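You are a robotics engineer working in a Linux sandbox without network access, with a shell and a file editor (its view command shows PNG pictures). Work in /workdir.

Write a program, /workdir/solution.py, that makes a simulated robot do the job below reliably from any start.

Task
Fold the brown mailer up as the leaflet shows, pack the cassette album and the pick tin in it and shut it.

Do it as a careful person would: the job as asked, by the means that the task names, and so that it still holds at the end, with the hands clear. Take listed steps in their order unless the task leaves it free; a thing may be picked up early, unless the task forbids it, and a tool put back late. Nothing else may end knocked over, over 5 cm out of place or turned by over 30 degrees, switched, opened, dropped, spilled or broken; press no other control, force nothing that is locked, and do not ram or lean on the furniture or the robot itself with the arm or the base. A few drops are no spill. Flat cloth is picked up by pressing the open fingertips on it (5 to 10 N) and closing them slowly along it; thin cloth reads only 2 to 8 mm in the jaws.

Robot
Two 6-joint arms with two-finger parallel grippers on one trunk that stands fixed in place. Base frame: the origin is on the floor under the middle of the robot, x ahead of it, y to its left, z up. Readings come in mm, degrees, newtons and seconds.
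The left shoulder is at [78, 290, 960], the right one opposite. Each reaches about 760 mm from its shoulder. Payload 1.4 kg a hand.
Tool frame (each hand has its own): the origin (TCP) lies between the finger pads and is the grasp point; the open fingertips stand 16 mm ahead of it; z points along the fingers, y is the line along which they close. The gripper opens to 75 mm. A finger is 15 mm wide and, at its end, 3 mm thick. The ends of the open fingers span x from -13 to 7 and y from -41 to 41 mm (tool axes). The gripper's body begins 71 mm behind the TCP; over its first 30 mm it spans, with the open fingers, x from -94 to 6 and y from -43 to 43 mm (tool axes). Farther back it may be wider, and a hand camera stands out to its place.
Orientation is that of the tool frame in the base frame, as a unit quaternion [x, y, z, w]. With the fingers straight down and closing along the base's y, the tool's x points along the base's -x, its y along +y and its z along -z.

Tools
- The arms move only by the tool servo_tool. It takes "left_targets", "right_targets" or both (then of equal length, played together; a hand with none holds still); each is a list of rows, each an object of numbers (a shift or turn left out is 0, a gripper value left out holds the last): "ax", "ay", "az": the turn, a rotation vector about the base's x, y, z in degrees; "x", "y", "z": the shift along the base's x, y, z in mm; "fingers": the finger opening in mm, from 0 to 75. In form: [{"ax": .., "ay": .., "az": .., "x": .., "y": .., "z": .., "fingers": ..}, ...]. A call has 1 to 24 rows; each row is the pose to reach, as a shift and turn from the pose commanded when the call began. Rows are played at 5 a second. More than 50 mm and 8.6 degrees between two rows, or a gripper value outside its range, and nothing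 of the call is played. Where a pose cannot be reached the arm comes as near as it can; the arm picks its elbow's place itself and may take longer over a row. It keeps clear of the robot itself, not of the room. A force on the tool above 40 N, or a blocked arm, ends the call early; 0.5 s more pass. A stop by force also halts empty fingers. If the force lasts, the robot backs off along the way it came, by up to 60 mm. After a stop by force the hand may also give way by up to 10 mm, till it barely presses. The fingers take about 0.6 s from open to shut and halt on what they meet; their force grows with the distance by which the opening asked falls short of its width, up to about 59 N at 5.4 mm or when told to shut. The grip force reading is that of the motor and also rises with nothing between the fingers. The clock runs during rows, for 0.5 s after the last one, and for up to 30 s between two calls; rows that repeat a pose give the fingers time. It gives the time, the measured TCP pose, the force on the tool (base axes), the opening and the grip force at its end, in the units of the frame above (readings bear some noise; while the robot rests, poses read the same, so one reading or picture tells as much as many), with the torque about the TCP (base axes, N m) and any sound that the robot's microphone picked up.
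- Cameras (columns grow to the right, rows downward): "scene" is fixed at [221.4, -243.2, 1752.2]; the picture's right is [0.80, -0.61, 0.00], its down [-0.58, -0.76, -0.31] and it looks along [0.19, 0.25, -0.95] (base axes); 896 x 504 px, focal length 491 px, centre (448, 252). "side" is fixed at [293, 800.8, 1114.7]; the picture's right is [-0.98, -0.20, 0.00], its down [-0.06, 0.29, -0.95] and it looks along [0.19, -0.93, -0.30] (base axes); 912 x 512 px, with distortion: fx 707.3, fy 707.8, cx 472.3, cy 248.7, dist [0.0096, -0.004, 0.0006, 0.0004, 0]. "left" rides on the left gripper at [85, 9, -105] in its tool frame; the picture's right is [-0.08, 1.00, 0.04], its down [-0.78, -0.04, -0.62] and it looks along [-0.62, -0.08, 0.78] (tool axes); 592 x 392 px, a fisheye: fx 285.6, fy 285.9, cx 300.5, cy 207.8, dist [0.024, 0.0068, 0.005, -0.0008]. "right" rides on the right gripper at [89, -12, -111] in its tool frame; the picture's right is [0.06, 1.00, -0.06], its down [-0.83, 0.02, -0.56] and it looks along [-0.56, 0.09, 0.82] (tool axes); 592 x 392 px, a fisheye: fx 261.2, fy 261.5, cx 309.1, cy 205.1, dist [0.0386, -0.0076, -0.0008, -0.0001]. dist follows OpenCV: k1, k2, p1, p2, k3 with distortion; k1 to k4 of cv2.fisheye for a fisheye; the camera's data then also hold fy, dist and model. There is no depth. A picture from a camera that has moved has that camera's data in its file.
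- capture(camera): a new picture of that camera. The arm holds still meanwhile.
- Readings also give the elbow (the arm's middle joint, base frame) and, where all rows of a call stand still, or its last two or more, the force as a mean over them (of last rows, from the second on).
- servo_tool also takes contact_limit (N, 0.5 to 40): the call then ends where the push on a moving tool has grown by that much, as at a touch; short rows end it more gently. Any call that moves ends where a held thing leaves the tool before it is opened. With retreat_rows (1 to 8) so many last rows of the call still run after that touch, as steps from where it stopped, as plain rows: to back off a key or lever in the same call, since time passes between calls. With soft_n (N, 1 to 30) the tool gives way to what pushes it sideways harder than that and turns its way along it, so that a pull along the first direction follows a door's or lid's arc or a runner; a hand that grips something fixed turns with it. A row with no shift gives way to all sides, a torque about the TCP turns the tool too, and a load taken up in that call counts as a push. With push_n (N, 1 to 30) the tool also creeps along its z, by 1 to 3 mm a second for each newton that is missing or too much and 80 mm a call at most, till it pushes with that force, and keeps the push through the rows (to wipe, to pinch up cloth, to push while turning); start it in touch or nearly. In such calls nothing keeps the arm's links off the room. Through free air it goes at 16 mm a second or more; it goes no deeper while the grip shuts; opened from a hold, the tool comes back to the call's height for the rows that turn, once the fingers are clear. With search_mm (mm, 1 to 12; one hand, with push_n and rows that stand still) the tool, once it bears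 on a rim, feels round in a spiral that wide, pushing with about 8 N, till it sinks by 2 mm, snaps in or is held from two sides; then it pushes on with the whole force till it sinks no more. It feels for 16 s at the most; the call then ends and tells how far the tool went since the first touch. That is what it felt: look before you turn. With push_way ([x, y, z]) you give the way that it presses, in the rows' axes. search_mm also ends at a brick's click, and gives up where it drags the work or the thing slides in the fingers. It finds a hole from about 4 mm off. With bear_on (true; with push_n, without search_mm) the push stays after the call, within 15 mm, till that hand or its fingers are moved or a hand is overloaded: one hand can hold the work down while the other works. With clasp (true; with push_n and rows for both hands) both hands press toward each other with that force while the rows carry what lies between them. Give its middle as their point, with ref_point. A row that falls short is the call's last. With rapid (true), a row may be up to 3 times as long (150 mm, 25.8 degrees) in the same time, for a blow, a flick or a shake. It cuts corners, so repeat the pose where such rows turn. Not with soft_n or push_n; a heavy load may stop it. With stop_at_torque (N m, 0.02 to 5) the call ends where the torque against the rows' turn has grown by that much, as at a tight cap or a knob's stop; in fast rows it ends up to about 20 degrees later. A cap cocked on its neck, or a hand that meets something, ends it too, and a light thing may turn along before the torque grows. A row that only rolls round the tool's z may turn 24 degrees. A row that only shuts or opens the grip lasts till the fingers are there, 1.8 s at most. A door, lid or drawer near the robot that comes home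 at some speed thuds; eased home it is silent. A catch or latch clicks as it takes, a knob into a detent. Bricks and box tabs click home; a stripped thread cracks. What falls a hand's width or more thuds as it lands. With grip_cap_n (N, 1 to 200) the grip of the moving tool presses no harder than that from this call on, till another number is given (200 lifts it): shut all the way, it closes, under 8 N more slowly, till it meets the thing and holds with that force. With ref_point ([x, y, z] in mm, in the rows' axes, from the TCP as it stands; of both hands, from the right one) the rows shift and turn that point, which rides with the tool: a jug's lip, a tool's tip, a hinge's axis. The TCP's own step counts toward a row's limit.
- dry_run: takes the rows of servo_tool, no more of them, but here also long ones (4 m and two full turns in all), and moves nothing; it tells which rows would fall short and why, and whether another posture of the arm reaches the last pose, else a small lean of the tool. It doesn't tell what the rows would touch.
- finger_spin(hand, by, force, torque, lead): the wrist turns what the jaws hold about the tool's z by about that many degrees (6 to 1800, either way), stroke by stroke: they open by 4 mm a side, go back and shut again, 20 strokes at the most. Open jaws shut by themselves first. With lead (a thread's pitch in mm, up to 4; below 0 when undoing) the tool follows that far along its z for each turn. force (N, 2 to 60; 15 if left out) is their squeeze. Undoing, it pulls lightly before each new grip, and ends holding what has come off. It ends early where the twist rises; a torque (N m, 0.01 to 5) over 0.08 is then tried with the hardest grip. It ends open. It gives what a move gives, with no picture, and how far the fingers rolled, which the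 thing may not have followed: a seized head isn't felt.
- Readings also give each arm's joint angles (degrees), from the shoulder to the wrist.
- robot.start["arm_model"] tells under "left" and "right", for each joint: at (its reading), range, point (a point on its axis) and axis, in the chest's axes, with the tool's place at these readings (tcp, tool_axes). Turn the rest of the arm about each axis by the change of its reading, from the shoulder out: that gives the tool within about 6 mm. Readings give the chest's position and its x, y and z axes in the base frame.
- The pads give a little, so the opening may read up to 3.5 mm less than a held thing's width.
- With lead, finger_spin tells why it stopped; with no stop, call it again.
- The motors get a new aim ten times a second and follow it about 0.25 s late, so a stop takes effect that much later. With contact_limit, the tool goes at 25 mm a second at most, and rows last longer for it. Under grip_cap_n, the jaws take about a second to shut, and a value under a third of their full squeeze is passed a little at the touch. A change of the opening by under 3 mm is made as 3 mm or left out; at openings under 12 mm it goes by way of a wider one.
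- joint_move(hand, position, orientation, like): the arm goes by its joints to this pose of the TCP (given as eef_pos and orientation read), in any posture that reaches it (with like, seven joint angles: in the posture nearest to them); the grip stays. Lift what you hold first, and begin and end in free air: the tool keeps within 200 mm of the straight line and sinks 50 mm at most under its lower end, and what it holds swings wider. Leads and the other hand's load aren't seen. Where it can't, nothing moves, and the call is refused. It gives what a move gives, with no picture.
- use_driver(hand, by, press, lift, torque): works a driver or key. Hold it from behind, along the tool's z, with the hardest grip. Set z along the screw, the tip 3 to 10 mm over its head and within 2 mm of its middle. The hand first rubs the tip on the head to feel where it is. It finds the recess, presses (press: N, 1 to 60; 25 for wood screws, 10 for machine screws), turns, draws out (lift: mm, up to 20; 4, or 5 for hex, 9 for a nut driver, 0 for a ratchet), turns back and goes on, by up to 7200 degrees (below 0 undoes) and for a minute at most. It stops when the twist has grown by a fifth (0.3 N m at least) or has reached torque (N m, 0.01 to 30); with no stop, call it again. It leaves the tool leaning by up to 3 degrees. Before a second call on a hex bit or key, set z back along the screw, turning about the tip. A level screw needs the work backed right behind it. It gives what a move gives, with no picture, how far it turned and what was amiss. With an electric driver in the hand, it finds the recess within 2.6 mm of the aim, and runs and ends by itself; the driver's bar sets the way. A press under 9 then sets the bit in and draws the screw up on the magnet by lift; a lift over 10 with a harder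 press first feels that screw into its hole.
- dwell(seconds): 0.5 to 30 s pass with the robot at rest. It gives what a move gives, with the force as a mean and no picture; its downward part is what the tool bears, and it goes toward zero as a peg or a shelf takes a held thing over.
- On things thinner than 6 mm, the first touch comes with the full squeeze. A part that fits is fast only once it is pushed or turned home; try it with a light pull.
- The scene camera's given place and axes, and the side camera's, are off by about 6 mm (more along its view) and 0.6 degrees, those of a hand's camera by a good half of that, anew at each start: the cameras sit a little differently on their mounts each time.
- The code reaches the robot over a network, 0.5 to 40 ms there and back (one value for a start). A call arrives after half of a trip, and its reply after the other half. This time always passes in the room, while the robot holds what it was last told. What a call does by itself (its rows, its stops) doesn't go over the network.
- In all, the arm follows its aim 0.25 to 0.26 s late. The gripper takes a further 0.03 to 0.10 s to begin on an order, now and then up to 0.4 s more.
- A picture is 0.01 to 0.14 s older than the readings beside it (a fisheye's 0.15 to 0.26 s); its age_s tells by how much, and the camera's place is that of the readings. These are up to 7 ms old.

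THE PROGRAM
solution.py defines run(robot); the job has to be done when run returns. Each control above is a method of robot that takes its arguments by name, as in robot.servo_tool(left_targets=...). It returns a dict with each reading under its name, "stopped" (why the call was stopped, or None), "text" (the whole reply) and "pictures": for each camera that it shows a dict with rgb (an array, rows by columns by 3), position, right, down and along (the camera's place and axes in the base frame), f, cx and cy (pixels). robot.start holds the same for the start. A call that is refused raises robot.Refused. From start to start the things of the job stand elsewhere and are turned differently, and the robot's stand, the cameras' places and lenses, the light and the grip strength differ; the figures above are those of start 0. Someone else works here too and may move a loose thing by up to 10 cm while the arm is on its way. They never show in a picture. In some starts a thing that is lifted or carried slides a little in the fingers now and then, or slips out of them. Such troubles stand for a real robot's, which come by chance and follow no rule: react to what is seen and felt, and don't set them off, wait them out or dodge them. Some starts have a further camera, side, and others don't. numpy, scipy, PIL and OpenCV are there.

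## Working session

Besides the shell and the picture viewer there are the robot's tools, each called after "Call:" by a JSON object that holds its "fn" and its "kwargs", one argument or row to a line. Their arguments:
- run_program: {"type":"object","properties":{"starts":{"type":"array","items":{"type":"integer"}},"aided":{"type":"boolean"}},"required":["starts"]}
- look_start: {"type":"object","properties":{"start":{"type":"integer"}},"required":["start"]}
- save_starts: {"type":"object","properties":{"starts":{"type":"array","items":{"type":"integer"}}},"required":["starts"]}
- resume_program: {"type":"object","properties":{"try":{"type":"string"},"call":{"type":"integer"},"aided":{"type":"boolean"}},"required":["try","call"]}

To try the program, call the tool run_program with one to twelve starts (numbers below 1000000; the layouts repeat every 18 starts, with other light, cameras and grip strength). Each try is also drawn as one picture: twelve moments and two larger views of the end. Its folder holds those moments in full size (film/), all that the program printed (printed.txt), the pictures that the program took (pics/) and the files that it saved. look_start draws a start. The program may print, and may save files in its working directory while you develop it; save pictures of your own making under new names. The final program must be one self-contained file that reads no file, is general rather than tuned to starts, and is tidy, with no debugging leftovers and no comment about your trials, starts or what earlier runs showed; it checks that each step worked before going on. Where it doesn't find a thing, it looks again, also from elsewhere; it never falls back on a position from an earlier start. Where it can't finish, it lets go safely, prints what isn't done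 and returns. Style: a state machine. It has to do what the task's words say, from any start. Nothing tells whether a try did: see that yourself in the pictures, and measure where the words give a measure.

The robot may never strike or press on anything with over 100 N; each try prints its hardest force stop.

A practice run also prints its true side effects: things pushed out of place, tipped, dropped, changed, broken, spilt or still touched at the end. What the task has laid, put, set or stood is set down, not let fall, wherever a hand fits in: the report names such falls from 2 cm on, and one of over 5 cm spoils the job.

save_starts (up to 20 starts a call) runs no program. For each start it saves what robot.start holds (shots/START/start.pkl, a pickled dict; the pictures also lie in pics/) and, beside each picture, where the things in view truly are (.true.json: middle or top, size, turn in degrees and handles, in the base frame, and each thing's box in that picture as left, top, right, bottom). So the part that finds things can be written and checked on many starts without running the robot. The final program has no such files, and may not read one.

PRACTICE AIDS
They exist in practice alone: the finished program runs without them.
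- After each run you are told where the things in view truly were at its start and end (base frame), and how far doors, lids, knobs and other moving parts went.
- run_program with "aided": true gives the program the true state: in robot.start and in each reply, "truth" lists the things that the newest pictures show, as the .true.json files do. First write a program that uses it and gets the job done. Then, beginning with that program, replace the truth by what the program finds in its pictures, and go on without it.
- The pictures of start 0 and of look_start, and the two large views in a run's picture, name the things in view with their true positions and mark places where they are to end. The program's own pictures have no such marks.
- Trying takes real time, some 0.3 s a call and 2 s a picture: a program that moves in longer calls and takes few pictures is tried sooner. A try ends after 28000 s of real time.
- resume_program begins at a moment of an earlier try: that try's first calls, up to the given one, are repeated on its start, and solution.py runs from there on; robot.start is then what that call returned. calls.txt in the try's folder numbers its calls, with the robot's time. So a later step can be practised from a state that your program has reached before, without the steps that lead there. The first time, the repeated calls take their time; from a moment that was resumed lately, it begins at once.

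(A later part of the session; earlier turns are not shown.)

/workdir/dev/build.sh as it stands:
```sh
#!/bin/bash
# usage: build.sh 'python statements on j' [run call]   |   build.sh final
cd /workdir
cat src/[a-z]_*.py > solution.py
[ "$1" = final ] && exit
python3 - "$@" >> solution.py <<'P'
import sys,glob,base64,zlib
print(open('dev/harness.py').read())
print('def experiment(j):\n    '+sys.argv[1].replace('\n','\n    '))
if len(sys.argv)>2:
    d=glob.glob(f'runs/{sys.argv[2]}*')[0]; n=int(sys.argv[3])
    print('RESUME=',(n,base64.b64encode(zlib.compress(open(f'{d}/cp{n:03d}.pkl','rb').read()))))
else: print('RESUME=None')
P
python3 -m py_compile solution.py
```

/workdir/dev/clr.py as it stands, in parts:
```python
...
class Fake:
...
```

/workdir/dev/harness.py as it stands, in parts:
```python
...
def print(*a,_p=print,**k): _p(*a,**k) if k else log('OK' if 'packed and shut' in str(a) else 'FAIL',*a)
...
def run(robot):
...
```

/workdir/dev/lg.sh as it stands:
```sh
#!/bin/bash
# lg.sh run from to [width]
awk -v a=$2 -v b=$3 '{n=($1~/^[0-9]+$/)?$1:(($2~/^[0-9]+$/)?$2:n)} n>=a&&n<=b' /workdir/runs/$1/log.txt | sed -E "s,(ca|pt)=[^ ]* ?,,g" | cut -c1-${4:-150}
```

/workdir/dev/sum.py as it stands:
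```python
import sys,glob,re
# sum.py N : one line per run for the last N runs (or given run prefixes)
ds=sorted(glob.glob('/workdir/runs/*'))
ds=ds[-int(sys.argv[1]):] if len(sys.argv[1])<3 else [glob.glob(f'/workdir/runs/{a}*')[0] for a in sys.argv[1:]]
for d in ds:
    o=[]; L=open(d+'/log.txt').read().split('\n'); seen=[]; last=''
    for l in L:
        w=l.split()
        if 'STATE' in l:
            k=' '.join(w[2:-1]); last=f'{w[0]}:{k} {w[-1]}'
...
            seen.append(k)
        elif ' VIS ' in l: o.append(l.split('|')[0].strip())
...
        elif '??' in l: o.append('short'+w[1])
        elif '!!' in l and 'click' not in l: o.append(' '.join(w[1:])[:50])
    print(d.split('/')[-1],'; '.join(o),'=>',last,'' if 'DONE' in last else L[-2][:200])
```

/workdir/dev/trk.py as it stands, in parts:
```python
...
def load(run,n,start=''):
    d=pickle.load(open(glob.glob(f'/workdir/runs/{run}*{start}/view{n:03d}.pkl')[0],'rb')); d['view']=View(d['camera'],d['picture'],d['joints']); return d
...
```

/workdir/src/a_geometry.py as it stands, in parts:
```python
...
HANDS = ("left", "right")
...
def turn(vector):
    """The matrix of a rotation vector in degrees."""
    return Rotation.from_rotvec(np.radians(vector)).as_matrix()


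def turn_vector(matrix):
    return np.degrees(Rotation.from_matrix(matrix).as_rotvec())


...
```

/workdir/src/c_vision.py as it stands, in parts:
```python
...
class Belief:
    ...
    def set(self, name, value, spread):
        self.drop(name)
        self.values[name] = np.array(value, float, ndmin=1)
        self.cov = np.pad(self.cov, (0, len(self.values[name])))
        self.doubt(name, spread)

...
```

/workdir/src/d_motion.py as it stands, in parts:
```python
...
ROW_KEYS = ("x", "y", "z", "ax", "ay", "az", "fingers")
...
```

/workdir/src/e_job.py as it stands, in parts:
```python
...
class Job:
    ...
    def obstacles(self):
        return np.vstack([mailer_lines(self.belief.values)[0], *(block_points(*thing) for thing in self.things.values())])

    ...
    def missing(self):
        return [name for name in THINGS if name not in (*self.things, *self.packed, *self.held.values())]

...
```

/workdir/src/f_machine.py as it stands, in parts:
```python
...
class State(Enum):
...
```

```bash
cd /workdir; sed -i 's/block_points(\*thing) for thing in self.things.values()/block_points(*thing) for thing in self.things.items()/' src/e_job.py
cat > dev/smoke.py <<'P'
"""offline smoke test with a kinematic robot; vision stubbed"""
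from dev.clr import *
import random
class Kin:
    class Refused(Exception): pass
    def __init__(s,pf):
        s.start=Fake.start; s.r={k:v for k,v in s.start.items() if k!='pictures'}; s.r.update(stopped=None,text=''); s.n=0; s.pf=pf
    def servo_tool(s,**k):
        s.n+=1; r=s.r=dict(s.r); r['stopped']=None
        for h in HANDS:
            rows=k.get(h+'_targets')
            if not rows: continue
            assert len(rows)<=24
            prev=dict.fromkeys(ROW_KEYS,0)
            for w in rows:
                d=np.linalg.norm([w[c]-prev[c] for c in 'xyz']); a=np.linalg.norm(turn_vector(turn([w['a'+c] for c in 'xyz'])@turn([prev['a'+c] for c in 'xyz']).T))
                if d>50 or a>8.6: print('   refused',d,a,s.job.last); raise s.Refused('too long')
                prev=w
            w=rows[-1]; r[h+'_eef_pos']=np.array(r[h+'_eef_pos'])+[w['x'],w['y'],w['z']]
            r[h+'_orientation']=Rotation.from_matrix(turn([w['ax'],w['ay'],w['az']])@Rotation.from_quat(r[h+'_orientation']).as_matrix()).as_quat()
            if 'fingers' in w: r[h+'_finger_gap']=max(w['fingers'],s.job.load_width if s.job.last[0] in(State.PICK_UP,State.PACK,State.SET_ASIDE) else 2.5)
        if random.random()<s.pf: r['stopped']='force'
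        return r
    def dwell(s,**k): return s.r
def go(run,n,pf=0,seed=0,verbose=False):
    random.seed(seed); r=Kin(pf); j=r.job=Job(r)
    a,b,c,T=pickle.load(open(f'/workdir/runs/{run}/cp{n:03d}.pkl','rb')); j.__dict__.update(a); j.tries=Counter(); j.belief.values,j.belief.cov=c
    def check(folds,slide=4):
        if j.last[0] is State.LOCK_SIDE and any('inner' in f for f in folds) and len(folds)<10: j.locked.add(j.last[1][0]); j.arms.clicks=2*len(j.locked)
        for k,v in folds.items(): j.belief.set(k,*v)
        return 100
    j.check=check
    def confirm(hand,name,block,*a): j.things[name]=block
    j.confirm=confirm; T0=dict(j.things)
    j.find_things=lambda: j.things.update({k:T0[k] for k in j.missing()})
    ns=j.next_state
    def n2():
        j.last=ns()
        if verbose: print(r.n,j.last[0].name,*j.last[1],end='; ')
        return j.last
    j.next_state=n2; j.run(); print(r.n)
if __name__=='__main__':
    go('092_start4',27,0,0,True); go('092_start10',27,0)
    for s in range(3): go('092_start14',27,0.02*(s+1)**2,s)
P
time python3 -m dev.smoke 2>&1 | cut -c1-1500 | uniq -c | tail -50
```

```text
      2 While trying to get clear: a move was stopped: force
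      1 While trying to pick up the cassette: a move was stopped: force
      1 While trying to get clear: a move was stopped: force
      1 While trying to pick up the cassette: a move was stopped: force
      2 While trying to get a wing of the lid off the table: the left hand doesn't bear on the card
      1 While trying to get clear: a move was stopped: force
      1 While trying to get a wing of the lid off the table: the left hand doesn't bear on the card
      2 While trying to get clear: a move was stopped: force
      2 While trying to get a wing of the lid off the table: the left hand doesn't bear on the card
      1 While trying to get clear: a move was stopped: force
      1 While trying to get a wing of the lid off the table: a move was stopped: force
      1 While trying to get a wing of the lid off the table: the left hand doesn't bear on the card
      1 While trying to get clear: a move was stopped: force
      1 While trying to get a wing of the lid off the table: the left hand doesn't bear on the card
      2 While trying to get clear: a move was stopped: force
      1 While trying to get a wing of the lid off the table: the left hand doesn't bear on the card
      1 While trying to get clear: a move was stopped: force
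      1 While trying to get a wing of the lid off the table: a move was stopped: force
      1 While trying to withdraw the right hand: a move was stopped: force
      1 Could not get a wing of the lid off the table. Not done: fold the tray, pack the cassette, pack the tin, shut the mailer.
      1 151
      1 While trying to pick up the cassette: a move was stopped: force
      2 While trying to get clear: a move was stopped: force
      1 While trying to move the cassette out of the way: a move was stopped: force
      2 While trying to get clear: a move was stopped: force
      1 While trying to pick up the cassette: a move was stopped: force
      1 While trying to move the cassette out of the way: a move was stopped: force
      1 While trying to get a wing of the lid off the table: the left hand doesn't bear on the card
      1 While trying to get clear: a move was stopped: force
      1 While trying to get a wing of the lid off the table: the left hand doesn't bear on the card
      2 While trying to get clear: a move was stopped: force
      1 While trying to get a wing of the lid off the table: the left hand doesn't bear on the card
      2 While trying to get clear: a move was stopped: force
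      1 While trying to get a wing of the lid off the table: a move was stopped: force
      2 While trying to get clear: a move was stopped: force
      1 While trying to get a wing of the lid off the table: a move was stopped: force
      2 While trying to get clear: a move was stopped: force
      1 While trying to get a wing of the lid off the table: a move was stopped: force
      2 While trying to get clear: a move was stopped: force
      1 While trying to get a wing of the lid off the table: a move was stopped: force
      1 While trying to get a wing of the lid off the table: the left hand doesn't bear on the card
      2 While trying to get clear: a move was stopped: force
      1 While trying to get a wing of the lid off the table: the left hand doesn't bear on the card
      2 While trying to get clear: a move was stopped: force
      1 While trying to get a wing of the lid off the table: a move was stopped: force
      2 While trying to get clear: a move was stopped: force
      1 While trying to withdraw the left hand: a move was stopped: force
      1 While trying to withdraw the right hand: a move was stopped: force
      1 Could not get a wing of the lid off the table. Not done: fold the tray, pack the cassette, pack the tin, shut the mailer.
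      1 155
real	0m11.839s
user	0m8.665s
sys	0m0.026s
```

```bash
cd /workdir; sed -i "s/s.r.update(stopped=None,text='')/s.r.update(stopped=None,text='',left_wrist_force=[0,0,15],right_wrist_force=[0,0,15])/" dev/smoke.py; time python3 -m dev.smoke 2>&1 | grep -v 'stopped: force' | cut -c1-1500 | uniq -c | tail -20
```

```text
      1 0 PICK_UP cassette; 4 SET_ASIDE cassette left; 9 PICK_UP cassette; 13 SET_ASIDE cassette left; 18 PICK_UP cassette; 22 SET_ASIDE cassette left; 27 PICK_UP cassette; 31 SET_ASIDE cassette left; 36 HOOK_WING; 52 LIFT_LID; 66 FOLD_BACK; 74 RAISE_FRONT; 86 FOLD_FRONT; 95 FOLD_BACK_EAR left; 105 FOLD_FRONT_EAR left; 109 FOLD_BACK_EAR right; 123 FOLD_FRONT_EAR right; 127 HOOK_SIDE right; 141 RAISE_SIDE right; 147 LOCK_SIDE right; 170 HOOK_SIDE left; 188 RAISE_SIDE left; 194 LOCK_SIDE left; 205 PICK_UP cassette; 214 PACK cassette left; 219 PICK_UP tin; 224 PACK tin right; 229 FOLD_WING right; 238 FOLD_WING left; 250 BEND_TUCK left; 255 SHUT_LID left; 268 DONE; The mailer is folded, packed and shut.
      1 270
      1 The mailer is folded, packed and shut.
      1 244
      1 The mailer is folded, packed and shut.
      1 394
      1 Could not get a wing of the lid off the table. Not done: fold the tray, pack the cassette, pack the tin, shut the mailer.
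      1 192
      1 Could not get a wing of the lid off the table. Not done: fold the tray, pack the cassette, pack the tin, shut the mailer.
      1 177
real	0m43.182s
user	0m31.310s
sys	0m0.026s
```

```bash
cd /workdir; dev/build.sh 'j.run()'
```

```text
(no output)
```

Call:
{"fn": "run_program", "kwargs": {
  "starts": [4,5,8,10,14,17],
  "aided": true
}}

```text
start 4: the program ran to its end; ended at 793 s after 380 calls; force stops 0; side effects: none; picture: runs/093_start4/film.png
truly, at the start (base frame, mm): brown mailer middle [359.0, -17.0, 748.0], turned -107.0 degrees; cassette album middle [485.0, 283.0, 784.0], turned -102.0 degrees; brown mailer inside top [363.0, -18.0, 750.0], turned -107.0 degrees; pick tin middle [513.0, -402.0, 755.0], turned 149.0 degrees; brown mailer left front ear middle [313.0, 127.0, 748.0], turned to -0.0 degrees (shut 90.0, open 0.0); brown mailer left outer wall middle [398.0, 110.0, 748.0], turned to -0.0 degrees (shut 90.0, open 0.0); brown mailer front wall middle [276.0, 9.0, 748.0], turned to 0.0 degrees (shut 90.0, open 0.0); brown mailer left wall top middle [408.0, 142.0, 748.0], turned to 0.0 degrees (shut 90.0, open 0.0); brown mailer left inner wall middle [418.0, 173.0, 748.0], turned to 0.0 degrees (shut 90.0, open 0.0); brown mailer right outer wall middle [320.0, -143.0, 748.0], turned to -0.0 degrees (shut 90.0, open 0.0); brown mailer right wall top middle [310.0, -175.0, 748.0], turned to 0.0 degrees (shut 90.0, open 0.0); brown mailer right front ear middle [240.0, -110.0, 748.0], turned to -0.0 degrees (shut 90.0, open 0.0); brown mailer left back ear middle [478.0, 76.0, 748.0], turned to 0.0 degrees (shut 90.0, open 0.0); brown mailer right inner wall middle [300.0, -206.0, 748.0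], turned to 0.0 degrees (shut 90.0, open 0.0); brown mailer right back ear middle [404.0, -161.0, 748.0], turned to 0.0 degrees (shut 90.0, open 0.0); brown mailer back wall middle [443.0, -43.0, 748.0], turned to -0.0 degrees (shut 90.0, open 0.0)
truly, at the end (base frame, mm): brown mailer middle [402.0, 11.0, 748.0], turned -90.0 degrees; cassette album middle [418.0, 13.0, 758.0], turned 92.0 degrees; brown mailer inside top [406.0, 11.0, 750.0], turned -90.0 degrees; pick tin middle [413.0, 21.0, 774.0], turned 179.0 degrees; brown mailer left wall top middle [402.0, 110.0, 809.0], turned to 80.0 degrees (shut 90.0, open 0.0); brown mailer left front ear middle [370.0, 110.0, 777.0], turned to 89.5 degrees (shut 90.0, open 0.0); brown mailer right wall top middle [402.0, -88.0, 809.0], turned to 80.4 degrees (shut 90.0, open 0.0); brown mailer left outer wall middle [402.0, 113.0, 778.0], turned to 89.6 degrees (shut 90.0, open 0.0); brown mailer right front ear middle [370.0, -88.0, 777.0], turned to 89.5 degrees (shut 90.0, open 0.0); brown mailer left inner wall middle [402.0, 106.0, 780.0], turned to 99.2 degrees (shut 90.0, open 0.0); brown mailer left lid wing middle [402.0, 102.0, 784.0], turned to 89.0 degrees (shut 90.0, open 0.0); brown mailer right outer wall middle [402.0, -91.0, 778.0], turned to 89.6 degrees (shut 90.0, open 0.0); brown mailer right inner wall middle [402.0, -84.0, 780.0], turned to 98.9 degrees (shut 90.0, open 0.0); brown mailer left back ear middle [433.0, 110.0, 776.0], turned to 89.5 degrees (shut 90.0, open 0.0); brown mailer right lid wing middle [403.0, -80.0, 784.0], turned to 89.0 degrees (shut 90.0, open 0.0); brown mailer right back ear middle [434.0, -88.0, 776.0], turned to 89.5 degrees (shut 90.0, open 0.0)
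truly, parts that move: brown mailer left front ear turns from 90 (shut) to 0 (open) degrees: -0 at the start, -34.6 to 156.3 on the way, 89.5 at the end; brown mailer left outer wall turns from 90 (shut) to 0 (open) degrees: -0 at the start, -0 to 90.5 on the way, 89.6 at the end; brown mailer front wall turns from 90 (shut) to 0 (open) degrees: 0 at the start, 0 to 148.6 on the way, 89.3 at the end; brown mailer left wall top turns from 90 (shut) to 0 (open) degrees: 0 at the start, 0 to 103 on the way, 80 at the end; brown mailer left inner wall turns from 90 (shut) to 0 (open) degrees: 0 at the start, -3.6 to 107.6 on the way, 99.2 at the end; brown mailer right outer wall turns from 90 (shut) to 0 (open) degrees: -0 at the start, -0 to 90.4 on the way, 89.6 at the end; brown mailer right wall top turns from 90 (shut) to 0 (open) degrees: 0 at the start, 0 to 101.6 on the way, 80.4 at the end; brown mailer right front ear turns from 90 (shut) to 0 (open) degrees: -0 at the start, -34.6 to 150.3 on the way, 89.5 at the end

start 5: the program ran to its end; ended at 860 s after 421 calls; force stops 0; side effects: none; picture: runs/093_start5/film.png
truly, at the start (base frame, mm): brown mailer middle [297.0, -27.0, 747.0], turned -103.0 degrees; cassette album middle [426.0, 261.0, 780.0], turned -85.0 degrees; brown mailer inside top [301.0, -28.0, 749.0], turned -103.0 degrees; pick tin middle [357.0, -467.0, 754.0], turned -48.0 degrees; brown mailer right inner wall middle [256.0, -207.0, 747.0], turned to 0.0 degrees (shut 90.0, open 0.0); brown mailer right back ear middle [358.0, -166.0, 747.0], turned to 0.0 degrees (shut 90.0, open 0.0); brown mailer right wall top middle [263.0, -178.0, 747.0], turned to 0.0 degrees (shut 90.0, open 0.0); brown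 mailer right outer wall middle [269.0, -148.0, 747.0], turned to 0.0 degrees (shut 90.0, open 0.0); brown mailer right lid wing middle [452.0, -170.0, 747.0], turned to 0.0 degrees (shut 90.0, open 0.0); brown mailer right front ear middle [182.0, -126.0, 747.0], turned to -0.0 degrees (shut 90.0, open 0.0); brown mailer back wall middle [386.0, -47.0, 747.0], turned to -0.0 degrees (shut 90.0, open 0.0); brown mailer left inner wall middle [337.0, 154.0, 747.0], turned to 0.0 degrees (shut 90.0, open 0.0); brown mailer lid middle [474.0, -66.0, 747.0], turned to -0.0 degrees (shut 90.0, open 0.0); brown mailer left wall top middle [330.0, 125.0, 747.0], turned to 0.0 degrees (shut 90.0, open 0.0); brown mailer front wall middle [207.0, -7.0, 747.0], turned to 0.0 degrees (shut 90.0, open 0.0); brown mailer left front ear middle [235.0, 113.0, 747.0], turned to -0.0 degrees (shut 90.0, open 0.0)
truly, at the end (base frame, mm): brown mailer middle [404.0, 0.0, 747.0], turned -93.0 degrees; cassette album middle [425.0, 1.0, 758.0], turned 87.0 degrees; brown mailer inside top [409.0, 0.0, 749.0], turned -93.0 degrees; pick tin middle [413.0, 1.0, 775.0], turned -3.0 degrees; brown mailer right wall top middle [399.0, -94.0, 801.0], turned to 93.8 degrees (shut 90.0, open 0.0); brown mailer right front ear middle [362.0, -92.0, 773.0], turned to 89.6 degrees (shut 90.0, open 0.0); brown mailer left front ear middle [373.0, 97.0, 773.0], turned to 89.6 degrees (shut 90.0, open 0.0); brown mailer left wall top middle [410.0, 95.0, 802.0], turned to 80.4 degrees (shut 90.0, open 0.0); brown mailer right outer wall middle [398.0, -97.0, 774.0], turned to 89.5 degrees (shut 90.0, open 0.0); brown mailer right lid wing middle [398.0, -86.0, 783.0], turned to 88.7 degrees (shut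 90.0, open 0.0); brown mailer right inner wall middle [399.0, -90.0, 774.0], turned to 85.4 degrees (shut 90.0, open 0.0); brown mailer left outer wall middle [410.0, 98.0, 774.0], turned to 89.6 degrees (shut 90.0, open 0.0); brown mailer left lid wing middle [409.0, 87.0, 783.0], turned to 88.7 degrees (shut 90.0, open 0.0); brown mailer left inner wall middle [410.0, 91.0, 776.0], turned to 98.7 degrees (shut 90.0, open 0.0); brown mailer right back ear middle [434.0, -96.0, 773.0], turned to 89.6 degrees (shut 90.0, open 0.0); brown mailer left back ear middle [446.0, 93.0, 773.0], turned to 89.6 degrees (shut 90.0, open 0.0)
truly, parts that move: brown mailer right inner wall turns from 90 (shut) to 0 (open) degrees: 0 at the start, -3 to 110.2 on the way, 85.4 at the end; brown mailer right back ear turns from 90 (shut) to 0 (open) degrees: 0 at the start, -14.2 to 155 on the way, 89.6 at the end; brown mailer right wall top turns from 90 (shut) to 0 (open) degrees: 0 at the start, 0 to 99.2 on the way, 93.8 at the end; brown mailer right outer wall turns from 90 (shut) to 0 (open) degrees: 0 at the start, 0 to 91.2 on the way, 89.5 at the end; brown mailer right lid wing turns from 90 (shut) to 0 (open) degrees: 0 at the start, -1.5 to 157.7 on the way, 88.7 at the end; brown mailer right front ear turns from 90 (shut) to 0 (open) degrees: -0 at the start, -27.9 to 150.8 on the way, 89.6 at the end; brown mailer back wall turns from 90 (shut) to 0 (open) degrees: -0 at the start, -0 to 141.4 on the way, 90.8 at the end; brown mailer left inner wall turns from 90 (shut) to 0 (open) degrees: 0 at the start, -3.3 to 110.2 on the way, 98.7 at the end

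start 8: the program ran to its end; ended at 927 s after 439 calls; force stops 0; side effects: none; picture: runs/093_start8/film.png
truly, at the start (base frame, mm): brown mailer middle [403.0, 60.0, 751.0], turned -102.0 degrees; cassette album middle [475.0, 360.0, 784.0], turned -65.0 degrees; brown mailer inside top [406.0, 59.0, 753.0], turned -102.0 degrees; pick tin middle [582.0, -247.0, 758.0], turned -98.0 degrees; brown mailer right inner wall middle [361.0, -131.0, 751.0], turned to 0.0 degrees (shut 90.0, open 0.0); brown mailer left front ear middle [346.0, 197.0, 751.0], turned to -0.0 degrees (shut 90.0, open 0.0); brown mailer left inner wall middle [444.0, 250.0, 751.0], turned to 0.0 degrees (shut 90.0, open 0.0); brown mailer right wall top middle [368.0, -99.0, 751.0], turned to 0.0 degrees (shut 90.0, open 0.0); brown mailer left wall top middle [437.0, 219.0, 751.0], turned to 0.0 degrees (shut 90.0, open 0.0); brown mailer left outer wall middle [430.0, 187.0, 751.0], turned to -0.0 degrees (shut 90.0, open 0.0); brown mailer right outer wall middle [375.0, -67.0, 751.0], turned to -0.0 degrees (shut 90.0, open 0.0); brown mailer right front ear middle [294.0, -41.0, 751.0], turned to -0.0 degrees (shut 90.0, open 0.0)
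truly, at the end (base frame, mm): brown mailer middle [402.0, -6.0, 751.0], turned -88.0 degrees; cassette album middle [419.0, -2.0, 762.0], turned -87.0 degrees; brown mailer inside top [405.0, -5.0, 753.0], turned -88.0 degrees; pick tin middle [406.0, -6.0, 778.0], turned -178.0 degrees; brown mailer right wall top middle [405.0, -102.0, 811.0], turned to 79.6 degrees (shut 90.0, open 0.0); brown mailer right front ear middle [373.0, -103.0, 780.0], turned to 89.5 degrees (shut 90.0, open 0.0); brown mailer left wall top middle [398.0, 91.0, 811.0], turned to 79.8 degrees (shut 90.0, open 0.0); brown mailer right outer wall middle [405.0, -106.0, 781.0], turned to 89.6 degrees (shut 90.0, open 0.0); brown mailer left front ear middle [367.0, 90.0, 780.0], turned to 89.5 degrees (shut 90.0, open 0.0); brown mailer right inner wall middle [405.0, -99.0, 783.0], turned to 99.6 degrees (shut 90.0, open 0.0); brown mailer right lid wing middle [405.0, -95.0, 786.0], turned to 89.0 degrees (shut 90.0, open 0.0); brown mailer left outer wall middle [398.0, 95.0, 781.0], turned to 89.6 degrees (shut 90.0, open 0.0); brown mailer left inner wall middle [398.0, 88.0, 783.0], turned to 99.4 degrees (shut 90.0, open 0.0); brown mailer right back ear middle [435.0, -101.0, 779.0], turned to 89.5 degrees (shut 90.0, open 0.0); brown mailer left lid wing middle [399.0, 84.0, 787.0], turned to 89.0 degrees (shut 90.0, open 0.0); brown mailer left back ear middle [429.0, 92.0, 779.0], turned to 89.5 degrees (shut 90.0, open 0.0)
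truly, parts that move: brown mailer right inner wall turns from 90 (shut) to 0 (open) degrees: 0 at the start, -4.5 to 110.3 on the way, 99.6 at the end; brown mailer left front ear turns from 90 (shut) to 0 (open) degrees: -0 at the start, -33 to 157 on the way, 89.5 at the end; brown mailer left inner wall turns from 90 (shut) to 0 (open) degrees: 0 at the start, -3.1 to 108.4 on the way, 99.4 at the end; brown mailer right wall top turns from 90 (shut) to 0 (open) degrees: 0 at the start, 0 to 103.4 on the way, 79.6 at the end; brown mailer left wall top turns from 90 (shut) to 0 (open) degrees: 0 at the start, 0 to 101.6 on the way, 79.8 at the end; brown mailer left outer wall turns from 90 (shut) to 0 (open) degrees: -0 at the start, -0 to 90.4 on the way, 89.6 at the end; brown mailer right outer wall turns from 90 (shut) to 0 (open) degrees: -0 at the start, -0.1 to 90.4 on the way, 89.6 at the end; brown mailer right front ear turns from 90 (shut) to 0 (open) degrees: -0 at the start, -33 to 151.3 on the way, 89.5 at the end

start 10: the program ran to its end; ended at 1145 s after 516 calls; force stops 0; side effects: none; picture: runs/093_start10/film.png
truly, at the start (base frame, mm): brown mailer middle [448.0, 128.0, 739.0], turned -91.0 degrees; cassette album middle [489.0, 434.0, 770.0], turned -74.0 degrees; brown mailer inside top [452.0, 128.0, 740.0], turned -91.0 degrees; pick tin middle [594.0, -239.0, 745.0], turned -95.0 degrees; brown mailer left front ear middle [370.0, 251.0, 739.0], turned to -0.0 degrees (shut 90.0, open 0.0); brown mailer front wall middle [366.0, 130.0, 739.0], turned to 0.0 degrees (shut 90.0, open 0.0); brown mailer left outer wall middle [451.0, 257.0, 739.0], turned to -0.0 degrees (shut 90.0, open 0.0);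 brown mailer left wall top middle [452.0, 289.0, 739.0], turned to 0.0 degrees (shut 90.0, open 0.0); brown mailer left inner wall middle [453.0, 320.0, 739.0], turned to 0.0 degrees (shut 90.0, open 0.0); brown mailer left back ear middle [532.0, 247.0, 739.0], turned to 0.0 degrees (shut 90.0, open 0.0); brown mailer right front ear middle [364.0, 9.0, 739.0], turned to -0.0 degrees (shut 90.0, open 0.0); brown mailer back wall middle [530.0, 126.0, 739.0], turned to -0.0 degrees (shut 90.0, open 0.0); brown mailer right outer wall middle [445.0, -1.0, 739.0], turned to -0.0 degrees (shut 90.0, open 0.0); brown mailer left lid wing middle [614.0, 234.0, 739.0], turned to 0.0 degrees (shut 90.0, open 0.0); brown mailer right wall top middle [444.0, -33.0, 739.0], turned to 0.0 degrees (shut 90.0, open 0.0); brown mailer right back ear middle [526.0, 5.0, 739.0], turned to 0.0 degrees (shut 90.0, open 0.0)
truly, at the end (base frame, mm): brown mailer middle [421.0, -8.0, 739.0], turned -89.0 degrees; cassette album middle [432.0, -8.0, 749.0], turned 92.0 degrees; brown mailer inside top [424.0, -8.0, 740.0], turned -89.0 degrees; pick tin middle [408.0, -13.0, 765.0], turned 177.0 degrees; brown mailer right wall top middle [422.0, -105.0, 796.0], turned to 80.0 degrees (shut 90.0, open 0.0); brown mailer right front ear middle [392.0, -106.0, 766.0], turned to 89.5 degrees (shut 90.0, open 0.0); brown mailer left wall top middle [419.0, 89.0, 796.0], turned to 79.8 degrees (shut 90.0, open 0.0); brown mailer right outer wall middle [423.0, -109.0, 767.0], turned to 89.6 degrees (shut 90.0, open 0.0); brown mailer left front ear middle [389.0, 89.0, 766.0], turned to 89.5 degrees (shut 90.0, open 0.0); brown mailer left outer wall middle [419.0, 93.0, 767.0], turned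 to 89.6 degrees (shut 90.0, open 0.0); brown mailer right inner wall middle [422.0, -101.0, 769.0], turned to 99.2 degrees (shut 90.0, open 0.0); brown mailer right lid wing middle [423.0, -97.0, 773.0], turned to 89.0 degrees (shut 90.0, open 0.0); brown mailer left inner wall middle [419.0, 85.0, 769.0], turned to 99.4 degrees (shut 90.0, open 0.0); brown mailer left lid wing middle [419.0, 81.0, 773.0], turned to 89.0 degrees (shut 90.0, open 0.0); brown mailer right back ear middle [452.0, -105.0, 766.0], turned to 89.5 degrees (shut 90.0, open 0.0); brown mailer left back ear middle [448.0, 90.0, 766.0], turned to 89.5 degrees (shut 90.0, open 0.0)
truly, parts that move: brown mailer left front ear turns from 90 (shut) to 0 (open) degrees: -0 at the start, -23.1 to 154.9 on the way, 89.5 at the end; brown mailer front wall turns from 90 (shut) to 0 (open) degrees: 0 at the start, 0 to 144.7 on the way, 89.3 at the end; brown mailer left outer wall turns from 90 (shut) to 0 (open) degrees: -0 at the start, -0 to 90.5 on the way, 89.6 at the end; brown mailer left wall top turns from 90 (shut) to 0 (open) degrees: 0 at the start, -0.1 to 101.7 on the way, 79.8 at the end; brown mailer left inner wall turns from 90 (shut) to 0 (open) degrees: 0 at the start, -3.3 to 107.8 on the way, 99.4 at the end; brown mailer left back ear turns from 90 (shut) to 0 (open) degrees: 0 at the start, -0.8 to 150.1 on the way, 89.5 at the end; brown mailer right front ear turns from 90 (shut) to 0 (open) degrees: -0 at the start, -23.1 to 148.5 on the way, 89.5 at the end; brown mailer back wall turns from 90 (shut) to 0 (open) degrees: -0 at the start, -0 to 140 on the way, 91.1 at the end

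start 14: the program ran to its end; ended at 847 s after 399 calls; force stops 0; side effects: none; picture: runs/093_start14/film.png
truly, at the start (base frame, mm): brown mailer middle [300.0, -60.0, 748.0], turned -86.0 degrees; cassette album middle [384.0, 245.0, 783.0], turned -103.0 degrees; brown mailer inside top [304.0, -60.0, 749.0], turned -86.0 degrees; pick tin middle [343.0, -424.0, 754.0], turned 67.0 degrees; brown mailer left outer wall middle [292.0, 73.0, 748.0], turned to -0.0 degrees (shut 90.0, open 0.0); brown mailer left wall top middle [290.0, 105.0, 748.0], turned to 0.0 degrees (shut 90.0, open 0.0); brown mailer left back ear middle [380.0, 72.0, 748.0], turned to 0.0 degrees (shut 90.0, open 0.0); brown mailer left inner wall middle [288.0, 138.0, 748.0], turned to 0.0 degrees (shut 90.0, open 0.0); brown mailer left front ear middle [205.0, 60.0, 748.0], turned to -0.0 degrees (shut 90.0, open 0.0); brown mailer left lid wing middle [470.0, 65.0, 748.0], turned to 0.0 degrees (shut 90.0, open 0.0); brown mailer back wall middle [389.0, -54.0, 748.0], turned to -0.0 degrees (shut 90.0, open 0.0); brown mailer right outer wall middle [309.0, -192.0, 748.0], turned to -0.0 degrees (shut 90.0, open 0.0); brown mailer front wall middle [212.0, -65.0, 748.0], turned to 0.0 degrees (shut 90.0, open 0.0); brown mailer right wall top middle [311.0, -225.0, 748.0], turned to 0.0 degrees (shut 90.0, open 0.0); brown mailer right front ear middle [221.0, -191.0, 748.0], turned to -0.0 degrees (shut 90.0, open 0.0); brown mailer right inner wall middle [313.0, -257.0, 748.0], turned to 0.0 degrees (shut 90.0, open 0.0)
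truly, at the end (base frame, mm): brown mailer middle [401.0, -6.0, 748.0], turned -92.0 degrees; cassette album middle [418.0, -4.0, 758.0], turned -93.0 degrees; brown mailer inside top [405.0, -6.0, 749.0], turned -92.0 degrees; pick tin middle [405.0, -8.0, 773.0], turned 178.0 degrees; brown mailer right wall top middle [399.0, -106.0, 807.0], turned to 80.4 degrees (shut 90.0, open 0.0); brown mailer right front ear middle [365.0, -105.0, 776.0], turned to 89.5 degrees (shut 90.0, open 0.0); brown mailer left wall top middle [404.0, 94.0, 807.0], turned to 80.2 degrees (shut 90.0, open 0.0); brown mailer left front ear middle [371.0, 94.0, 776.0], turned to 89.5 degrees (shut 90.0, open 0.0); brown mailer right outer wall middle [399.0, -110.0, 777.0], turned to 89.6 degrees (shut 90.0, open 0.0); brown mailer right inner wall middle [399.0, -102.0, 779.0], turned to 98.8 degrees (shut 90.0, open 0.0); brown mailer left outer wall middle [404.0, 97.0, 777.0], turned to 89.6 degrees (shut 90.0, open 0.0); brown mailer right lid wing middle [399.0, -98.0, 783.0], turned to 89.0 degrees (shut 90.0, open 0.0); brown mailer left inner wall middle [404.0, 90.0, 779.0], turned to 99.0 degrees (shut 90.0, open 0.0); brown mailer left lid wing middle [404.0, 86.0, 783.0], turned to 89.0 degrees (shut 90.0, open 0.0); snare drum second tension screw middle [588.0, 481.0, 710.0], turned to -0.0 degrees (shut 0.0, open 360.0); brown mailer right back ear middle [431.0, -107.0, 775.0], turned to 89.5 degrees (shut 90.0, open 0.0)
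truly, parts that move: brown mailer left outer wall turns from 90 (shut) to 0 (open) degrees: -0 at the start, -0.1 to 90.5 on the way, 89.6 at the end; brown mailer left wall top turns from 90 (shut) to 0 (open) degrees: 0 at the start, 0 to 103.2 on the way, 80.2 at the end; brown mailer left back ear turns from 90 (shut) to 0 (open) degrees: 0 at the start, -7.2 to 150.8 on the way, 89.5 at the end; brown mailer left inner wall turns from 90 (shut) to 0 (open) degrees: 0 at the start, -4.3 to 108.1 on the way, 99 at the end; brown mailer left front ear turns from 90 (shut) to 0 (open) degrees: -0 at the start, -27.9 to 153.9 on the way, 89.5 at the end; brown mailer left lid wing turns from 90 (shut) to 0 (open) degrees: 0 at the start, 0 to 162.2 on the way, 89 at the end; brown mailer back wall turns from 90 (shut) to 0 (open) degrees: -0 at the start, -0 to 143.8 on the way, 91.3 at the end; brown mailer right outer wall turns from 90 (shut) to 0 (open) degrees: -0 at the start, -0 to 90.4 on the way, 89.6 at the end

start 17: the program ran to its end; ended at 848 s after 383 calls; force stops 0; side effects: none; picture: runs/093_start17/film.png
truly, at the start (base frame, mm): brown mailer middle [342.0, -113.0, 746.0], turned -89.0 degrees; cassette album middle [436.0, 190.0, 781.0], turned -86.0 degrees; brown mailer inside top [346.0, -113.0, 747.0], turned -89.0 degrees; pick tin middle [390.0, -486.0, 752.0], turned -106.0 degrees; brown mailer right inner wall middle [344.0, -305.0, 746.0], turned to 0.0 degrees (shut 90.0, open 0.0); brown mailer right wall top middle [344.0, -271.0, 746.0], turned to 0.0 degrees (shut 90.0, open 0.0); brown mailer right outer wall middle [344.0, -238.0, 746.0], turned to -0.0 degrees (shut 90.0, open 0.0);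 brown mailer right front ear middle [253.0, -232.0, 746.0], turned to -0.0 degrees (shut 90.0, open 0.0); brown mailer right back ear middle [434.0, -230.0, 746.0], turned to 0.0 degrees (shut 90.0, open 0.0); brown mailer front wall middle [251.0, -114.0, 746.0], turned to 0.0 degrees (shut 90.0, open 0.0); brown mailer back wall middle [434.0, -112.0, 746.0], turned to -0.0 degrees (shut 90.0, open 0.0); brown mailer right lid wing middle [526.0, -216.0, 746.0], turned to 0.0 degrees (shut 90.0, open 0.0); brown mailer left inner wall middle [340.0, 78.0, 746.0], turned to 0.0 degrees (shut 90.0, open 0.0); snare drum first tension screw middle [525.0, 606.0, 708.0], turned to -0.0 degrees (shut 0.0, open 360.0); brown mailer left wall top middle [340.0, 45.0, 746.0], turned to 0.0 degrees (shut 90.0, open 0.0); snare drum second tension screw middle [618.0, 430.0, 708.0], turned to -0.0 degrees (shut 0.0, open 360.0)
truly, at the end (base frame, mm): brown mailer middle [402.0, -19.0, 746.0], turned -92.0 degrees; cassette album middle [420.0, -20.0, 756.0], turned -91.0 degrees; brown mailer inside top [406.0, -19.0, 747.0], turned -92.0 degrees; pick tin middle [406.0, -21.0, 772.0], turned -2.0 degrees; brown mailer right wall top middle [399.0, -109.0, 807.0], turned to 80.9 degrees (shut 90.0, open 0.0); brown mailer right front ear middle [365.0, -108.0, 775.0], turned to 89.5 degrees (shut 90.0, open 0.0); brown mailer right outer wall middle [399.0, -113.0, 776.0], turned to 89.6 degrees (shut 90.0, open 0.0); brown mailer right inner wall middle [399.0, -106.0, 778.0], turned to 98.4 degrees (shut 90.0, open 0.0); brown mailer right lid wing middle [399.0, -102.0, 782.0], turned to 89.0 degrees (shut 90.0, open 0.0); brown mailer right back ear middle [433.0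, -110.0, 774.0], turned to 89.6 degrees (shut 90.0, open 0.0); snare drum first tension screw middle [525.0, 606.0, 708.0], turned to -0.0 degrees (shut 0.0, open 360.0); brown mailer left wall top middle [404.0, 72.0, 807.0], turned to 79.7 degrees (shut 90.0, open 0.0); brown mailer left front ear middle [370.0, 73.0, 775.0], turned to 89.5 degrees (shut 90.0, open 0.0); brown mailer left outer wall middle [404.0, 76.0, 776.0], turned to 89.6 degrees (shut 90.0, open 0.0); hi-hat stand top cymbal middle [242.0, 817.0, 866.0], slid to -0.0 (shut 0.0, open 28.0); snare drum second tension screw middle [618.0, 430.0, 708.0], turned to -0.0 degrees (shut 0.0, open 360.0)
truly, parts that move: brown mailer right inner wall turns from 90 (shut) to 0 (open) degrees: 0 at the start, -3.2 to 110 on the way, 98.4 at the end; brown mailer right wall top turns from 90 (shut) to 0 (open) degrees: 0 at the start, 0 to 101.5 on the way, 80.9 at the end; brown mailer right outer wall turns from 90 (shut) to 0 (open) degrees: -0 at the start, -0 to 90.4 on the way, 89.6 at the end; brown mailer right front ear turns from 90 (shut) to 0 (open) degrees: -0 at the start, -30.8 to 153.2 on the way, 89.5 at the end; brown mailer right back ear turns from 90 (shut) to 0 (open) degrees: 0 at the start, -21 to 152.2 on the way, 89.6 at the end; brown mailer front wall turns from 90 (shut) to 0 (open) degrees: 0 at the start, 0 to 147.8 on the way, 89.3 at the end; brown mailer back wall turns from 90 (shut) to 0 (open) degrees: -0 at the start, -0 to 144 on the way, 90.9 at the end; brown mailer right lid wing turns from 90 (shut) to 0 (open) degrees: 0 at the start, 0 to 162.8 on the way, 89 at the end
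```

```bash
cd /workdir; python3 dev/sum.py 6; grep -H VIS runs/093*/log.txt | cut -c1-170 | head -60
```

```text
093_start10 again 60:HOOK_WING; again 75:HOOK_WING; 341 stopped in row 5 (left hand): the held thing l; !pack the cassette: the cassette is not in the left hand's grip; again 354:FIND_THINGS; again 372:PACK cassette left; !pick up the tin: the tin is not where it should be; again 394:FIND_THINGS; 412 stopped in row 14 (right hand): the held thing; !pack the tin: the tin is not in the right hand's grip; again 424:FIND_THINGS; again 441:PACK tin right => 514:DONE t=1133 
093_start14 again 187:HOOK_SIDE right; again 263:HOOK_SIDE left => 397:DONE t=835 
093_start17 57 VIS 47 e(1 1 -1) rlw:71/25; 254 VIS 54 e(3 1 0) lwt:52/43; 257 stopped in row 7 (left hand): the held thing l; 271 VIS 21 e(1 0 -1) lwt:44/35; again 271:LOCK_SIDE left => 381:DONE t=836 
093_start4 again 55:HOOK_WING; 358 VIS 56 e(1 -1 -1) T:56/49; 365 VIS 78 e(3 -1 -1) T:58/49 => 378:DONE t=781 
093_start5 again 55:HOOK_WING; again 208:HOOK_SIDE right; again 284:HOOK_SIDE left; 419 VIS 89 e(-1 0 0) rlw:74/89 rwt:80/94 riw:99/85 => 419:DONE t=848 
093_start8 again 66:HOOK_WING; again 216:HOOK_SIDE right; short262; 330 VIS 37 e(1 -1 0) lbe:70/84; 362 VIS 49 e(0 -3 0) rlw:47/32; 384 VIS 60 e(-1 -4 1) rlw:39/32; 417 VIS 36 e(-1 -2 0) T:57/50; 424 VIS 91 e(0 -3 0) T:59/50 => 437:DONE t=914 
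runs/093_start17/log.txt:57 VIS 47 e(1 1 -1) rlw:71/25 | rlw:71 |  2s
runs/093_start17/log.txt:254 VIS 54 e(3 1 0) lwt:52/43 | low:41 lwt:52 liw:1 |  2s
runs/093_start17/log.txt:271 VIS 21 e(1 0 -1) lwt:44/35 | rlw:25 rbe:90 B:88 low:46 lwt:44 |  26s
runs/093_start4/log.txt:358 VIS 56 e(1 -1 -1) T:56/49 | T:56 L:-1 |  3s
runs/093_start4/log.txt:365 VIS 78 e(3 -1 -1) T:58/49 |  |  2s
runs/093_start5/log.txt:419 VIS 89 e(-1 0 0) rlw:74/89 rwt:80/94 riw:99/85 | L:88 T:89 |  2s
runs/093_start8/log.txt:330 VIS 37 e(1 -1 0) lbe:70/84 | low:45 lwt:47 liw:1 |  2s
runs/093_start8/log.txt:362 VIS 49 e(0 -3 0) rlw:47/32 |  |  1s
runs/093_start8/log.txt:384 VIS 60 e(-1 -4 1) rlw:39/32 | F:89 |  1s
runs/093_start8/log.txt:417 VIS 36 e(-1 -2 0) T:57/50 | T:57 L:-1 |  3s
runs/093_start8/log.txt:424 VIS 91 e(0 -3 0) T:59/50 |  |  1s
```

```bash
cd /workdir; grep -h END runs/093*/log.txt | cut -c1-300; dev/lg.sh 093_start10 328 450 150; cat dev/sum.py
```

```text
486 STATE BEND_TUCK left t=1066
END bm=[421,-8,739]-89/0 ca=[432,-8,749]92/90 pt=[408,-13,765]177/0 lfe=90 F=89 low=90 lwt=80 liw=99 lbe=90 rfe=90 B=91 row=90 llw=89 rwt=80 rbe=90 riw=99 rlw=89 L=92 T=88
369 STATE BEND_TUCK left t=774
END bm=[401,-6,748]-92/0 ca=[418,-4,758]-93/90 pt=[405,-8,773]178/0 low=90 lwt=80 lbe=90 liw=99 lfe=90 llw=89 B=91 row=90 F=89 rwt=80 rfe=90 riw=99 rbe=90 rlw=89 L=91 T=89 rt=[432,271,508]-92/0 l=[755,-17,879]-106/0
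353 STATE BEND_TUCK left t=775
END bm=[402,-19,746]-92/0 ca=[420,-20,756]-91/90 pt=[406,-21,772]-2/0 riw=98 rwt=81 row=90 rfe=90 rbe=90 F=89 B=91 rlw=89 liw=100 lwt=80 low=90 lfe=90 lbe=90 llw=89 L=91 T=88
350 STATE BEND_TUCK left t=718
END bm=[402,11,748]-90/0 ca=[418,13,758]92/90 pt=[413,21,774]179/0 lfe=90 low=90 F=89 lwt=80 liw=99 row=90 rwt=80 rfe=90 lbe=90 riw=99 rbe=90 B=91 rlw=89 llw=89 L=91 T=88
390 STATE BEND_TUCK left t=785
END bm=[404,0,747]-93/0 ca=[425,1,758]87/90 pt=[413,1,775]-3/0 riw=85 rbe=90 rwt=94 row=90 rlw=89 rfe=90 B=91 liw=99 L=88 lwt=80 F=89 lfe=90 low=90 lbe=90 llw=89 T=92 l=[744,-56,878]-91/0
409 STATE BEND_TUCK left t=852
END bm=[402,-6,751]-88/0 ca=[419,-2,762]-87/90 pt=[406,-6,778]-178/0 riw=100 lfe=90 liw=99 rwt=80 lwt=80 low=90 row=90 rfe=90 F=89 lbe=90 rbe=90 B=91 llw=89 rlw=89 L=91 T=88
329 SEE 37 e(0 2 1)  | rlw:28 rbe:90 B:90 low:90 lwt:80 liw:99 |  3s
329 STATE PICK_UP cassette t=760
330 travel l(1 200 111) g60 e(1 0 1) F(-1 0 0)  B=89
331 let_go r(-58 46 33) g3 e(1 -2 2) F(-1 1 0)  
333 let_go r(-55 79 79) g32 e(3 0 2) F(0 0 -1)  
334 travel r(3 200 113) g60 e(3 0 3) F(-1 0 0)  
336 travel l(63 438 87) g51 e(-1 0 -1) F(0 0 1)  
337 THING cassette (474 443 743 106 0 115 17 66) fit 0.54 0.28 e(-15 9 0) tilt 0
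338 pick_up l(60 450 39) g51 e(0 0 1) F(0 0 1)  
340 pick_up l(59 450 49) g17 e(0 0 1) F(0 0 -1)  
340 STATE PACK cassette left t=787
   !! 341 stopped in row 5 (left hand): the held thing left the tool; the commanded pose is now the 
343 travel l(8 1 53) g0 e(-1 1 -1) F(0 0 0)  
FAIL While trying to pack the cassette: the cassette is not in the left hand's grip
344 let_go l(8 1 53) g0 e(0 0 0) F(-1 0 0)  
346 let_go l(-22 0 84) g12 e(0 -1 -1) F(1 -2 -1)  
347 let_go r(4 202 114) g60 e(0 1 0) F(-2 0 0)  
349 let_go r(-3 225 151) g72 e(0 1 0) F(0 0 -1)  
350 travel l(3 200 110) g60 e(3 0 0) F(-1 0 0)  
351 travel r(-1 199 109) g60 e(-1 -1 -1) F(0 0 1)  
354 SEE 92 e(-2 2 0)  | F:89 B:90 T:3 lfe:90 lbe:90 low:90 lwt:80 liw:99 rfe:90 rbe:90 rlw:27 row:90 rwt:80 riw:99 |  3s
354 STATE FIND_THINGS t=813
355 travel l(-137 427 186) g73 e(-3 0 0) F(-1 0 0)  
356 travel r(-139 414 187) g75 e(1 1 2) F(-1 -1 -1)  
360 travel l(-85 196 175) g73 e(1 -1 0) F(-1 0 -1)  
361 travel r(-88 181 175) g75 e(0 -2 0) F(-1 0 0)  
364 THING cassette (484 461 744 108 0 111 17 67) fit 1.98 2.57 e(-15 3 -3) tilt 0
364 STATE PICK_UP cassette t=829
365 travel l(3 201 110) g59 e(3 1 0) F(-1 0 0)  
366 travel r(1 202 110) g59 e(1 2 0) F(-2 0 0)  
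368 travel l(68 468 90) g53 e(-3 1 -1) F(0 0 1)  
369 THING cassette (485 465 744 112 0 105 18 70) fit 0.48 0.44 e(-14 7 1) tilt 0
370 pick_up l(71 471 44) g53 e(0 0 0) F(0 0 1)  
372 pick_up l(73 472 53) g17 e(1 0 0) F(0 0 -2)  
372 STATE PACK cassette left t=855
374 travel l(7 -1 56) g17 e(0 -1 0) F(0 0 0)  
375 tip_in l(11 2 40) g17 e(0 2 -1) F(0 0 0)  
376 tip_in l(-16 1 52) g36 e(0 1 0) F(1 -1 -1)  
377 tip_in l(-44 0 117) g36 e(1 -1 2) F(1 -1 0)  
380 SEE 58 e(-1 2 0)  |  |  1s
380 STATE PICK_UP tin t=874
381 travel l(1 202 110) g61 e(1 2 0) F(0 0 0)  
382 travel r(63 321 42) g71 e(-4 -1 -2) F(0 0 1)  
383 THING tin (580 -299 743 3 0 54 39 17) fit 0.37 0.62 e(-30 2 3) tilt 0
FAIL While trying to pick up the tin: the tin is not where it should be
384 let_go l(1 202 109) g61 e(0 0 -1) F(-2 1 0)  
386 let_go l(-5 222 150) g73 e(2 -1 3) F(1 0 -1)  
387 let_go r(63 321 42) g71 e(0 0 0) F(1 0 2)  
389 let_go r(39 321 79) g75 e(2 1 0) F(1 0 0)  
390 travel l(-1 197 111) g60 e(-1 -3 1) F(0 0 1)  
391 travel r(3 199 112) g60 e(3 -1 2) F(-2 0 0)  
394 SEE 87 e(-2 2 0)  | F:89 B:90 lfe:90 lbe:90 low:90 lwt:80 liw:99 rfe:90 rbe:90 rlw:26 row:90 rwt:80 riw:99 |  3s
394 STATE FIND_THINGS t=896
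395 travel l(-74 409 156) g75 e(0 2 1) F(1 1 0)  
396 travel r(-83 395 155) g75 e(-3 2 -1) F(1 1 0)  
400 travel l(-133 427 186) g75 e(1 -1 0) F(-1 -1 0)  
401 travel r(-137 411 185) g75 e(3 -1 0) F(-1 -1 0)  
404 THING tin (599 -295 744 -180 0 56 37 15) fit 1.92 3.41 e(-11 6 0) tilt 0
404 STATE PICK_UP tin t=910
405 travel r(1 200 110) g60 e(1 0 0) F(-2 0 0)  
406 travel l(0 198 109) g60 e(0 -2 -1) F(-2 0 0)  
407 travel r(147 291 43) g72 e(-5 1 -2) F(-1 0 0)  
408 THING tin (598 -293 744 -180 0 59 38 15) fit 0.40 0.73 e(-12 8 0) tilt 0
409 pick_up r(182 287 6) g72 e(3 -1 2) F(-2 0 1)  
411 pick_up r(189 288 18) g38 e(4 0 1) F(0 0 -2)  
411 STATE PACK tin right t=930
   !! 412 stopped in row 14 (right hand): the held thing left the tool; the commanded pose is now th
413 travel r(-5 1 38) g0 e(-4 1 -1) F(0 0 1)  
FAIL While trying to pack the tin: the tin is not in the right hand's grip
414 let_go l(1 195 109) g60 e(1 -1 0) F(-2 0 0)  
416 let_go l(-5 218 148) g72 e(1 0 1) F(0 0 -1)  
417 let_go r(-5 1 38) g0 e(0 0 0) F(0 1 1)  
419 let_go r(-28 -1 75) g12 e(2 0 0) F(1 -1 -1)  
420 travel l(-2 199 109) g60 e(-2 -1 -1) F(0 0 1)  
421 travel r(4 200 111) g60 e(4 0 1) F(-2 0 0)  
424 SEE 88 e(-2 2 0)  | F:89 B:90 lfe:90 lbe:90 low:90 lwt:80 liw:99 rfe:90 rbe:90 rlw:26 row:90 rwt:80 riw:99 |  3s
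424 STATE FIND_THINGS t=951
425 travel l(-84 198 176) g75 e(1 1 0) F(1 0 0)  
426 travel r(-90 182 175) g73 e(-2 -1 -1) F(1 -1 0)  
430 travel l(-74 409 156) g75 e(1 2 0) F(-1 -1 0)  
431 travel r(-77 394 156) g73 e(2 1 0) F(-1 0 0)  
434 THING tin (425 -174 744 -226 0 59 38 15) fit 2.00 3.41 e(-11 6 0) tilt 0
434 STATE PICK_UP tin t=966
435 travel r(-2 199 109) g60 e(-2 -1 -1) F(-2 0 0)  
436 travel l(0 198 110) g59 e(0 -2 0) F(-1 0 0)  
437 travel r(-13 146 45) g73 e(-1 -1 0) F(0 0 1)  bm=[432,-12,739]-87/0 rlw=23
438 THING tin (419 -168 744 -225 0 57 36 15) fit 0.41 0.54 e(-17 12 1) tilt 0
439 pick_up r(16 155 13) g72 e(15 -6 9) F(-8 1 23)  bm=[455,-10,739]-85/0 rlw=27
441 pick_up r(4 164 13) g38 e(1 1 0) F(0 0 -1)  
441 STATE PACK tin right t=989
442 travel r(-1 2 37) g38 e(0 2 -2) F(0 0 3)  bm=[453,-10,739]-86/0 
443 set_down r(2 -1 27) g38 e(4 -1 3) F(-1 1 5)  
444 let_go r(3 -3 29) g38 e(0 -1 2) F(-1 -1 0)  
446 let_go r(-44 -5 96) g52 e(1 -1 2) F(2 -1 0)  
449 SEE 70 e(-3 3 1)  |  |  1s
449 STATE FOLD_WING right t=1000
450 travel r(2 201 113) g58 e(2 1 3) F(-2 0 0)  
import sys,glob,re
# sum.py N : one line per run for the last N runs (or given run prefixes)
ds=sorted(glob.glob('/workdir/runs/*'))
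ds=ds[-int(sys.argv[1]):] if len(sys.argv[1])<3 else [glob.glob(f'/workdir/runs/{a}*')[0] for a in sys.argv[1:]]
for d in ds:
    o=[]; L=open(d+'/log.txt').read().split('\n'); seen=[]; last=''
    for l in L:
        w=l.split()
        if 'STATE' in l:
            k=' '.join(w[2:-1]); last=f'{w[0]}:{k} {w[-1]}'
            if k in seen and 'PICK' not in k: o.append(f'again {w[0]}:{k}')
            seen.append(k)
        elif ' VIS ' in l: o.append(l.split('|')[0].strip())
        elif l.startswith(('FAIL','Traceback')) or 'Error' in l or 'Failed' in l: o.append(l.replace('FAIL While trying to ','!')[:130])
        elif '??' in l: o.append('short'+w[1])
        elif '!!' in l and 'click' not in l: o.append(' '.join(w[1:])[:50])
    print(d.split('/')[-1],'; '.join(o),'=>',last,'' if 'DONE' in last else L[-2][:200])
```

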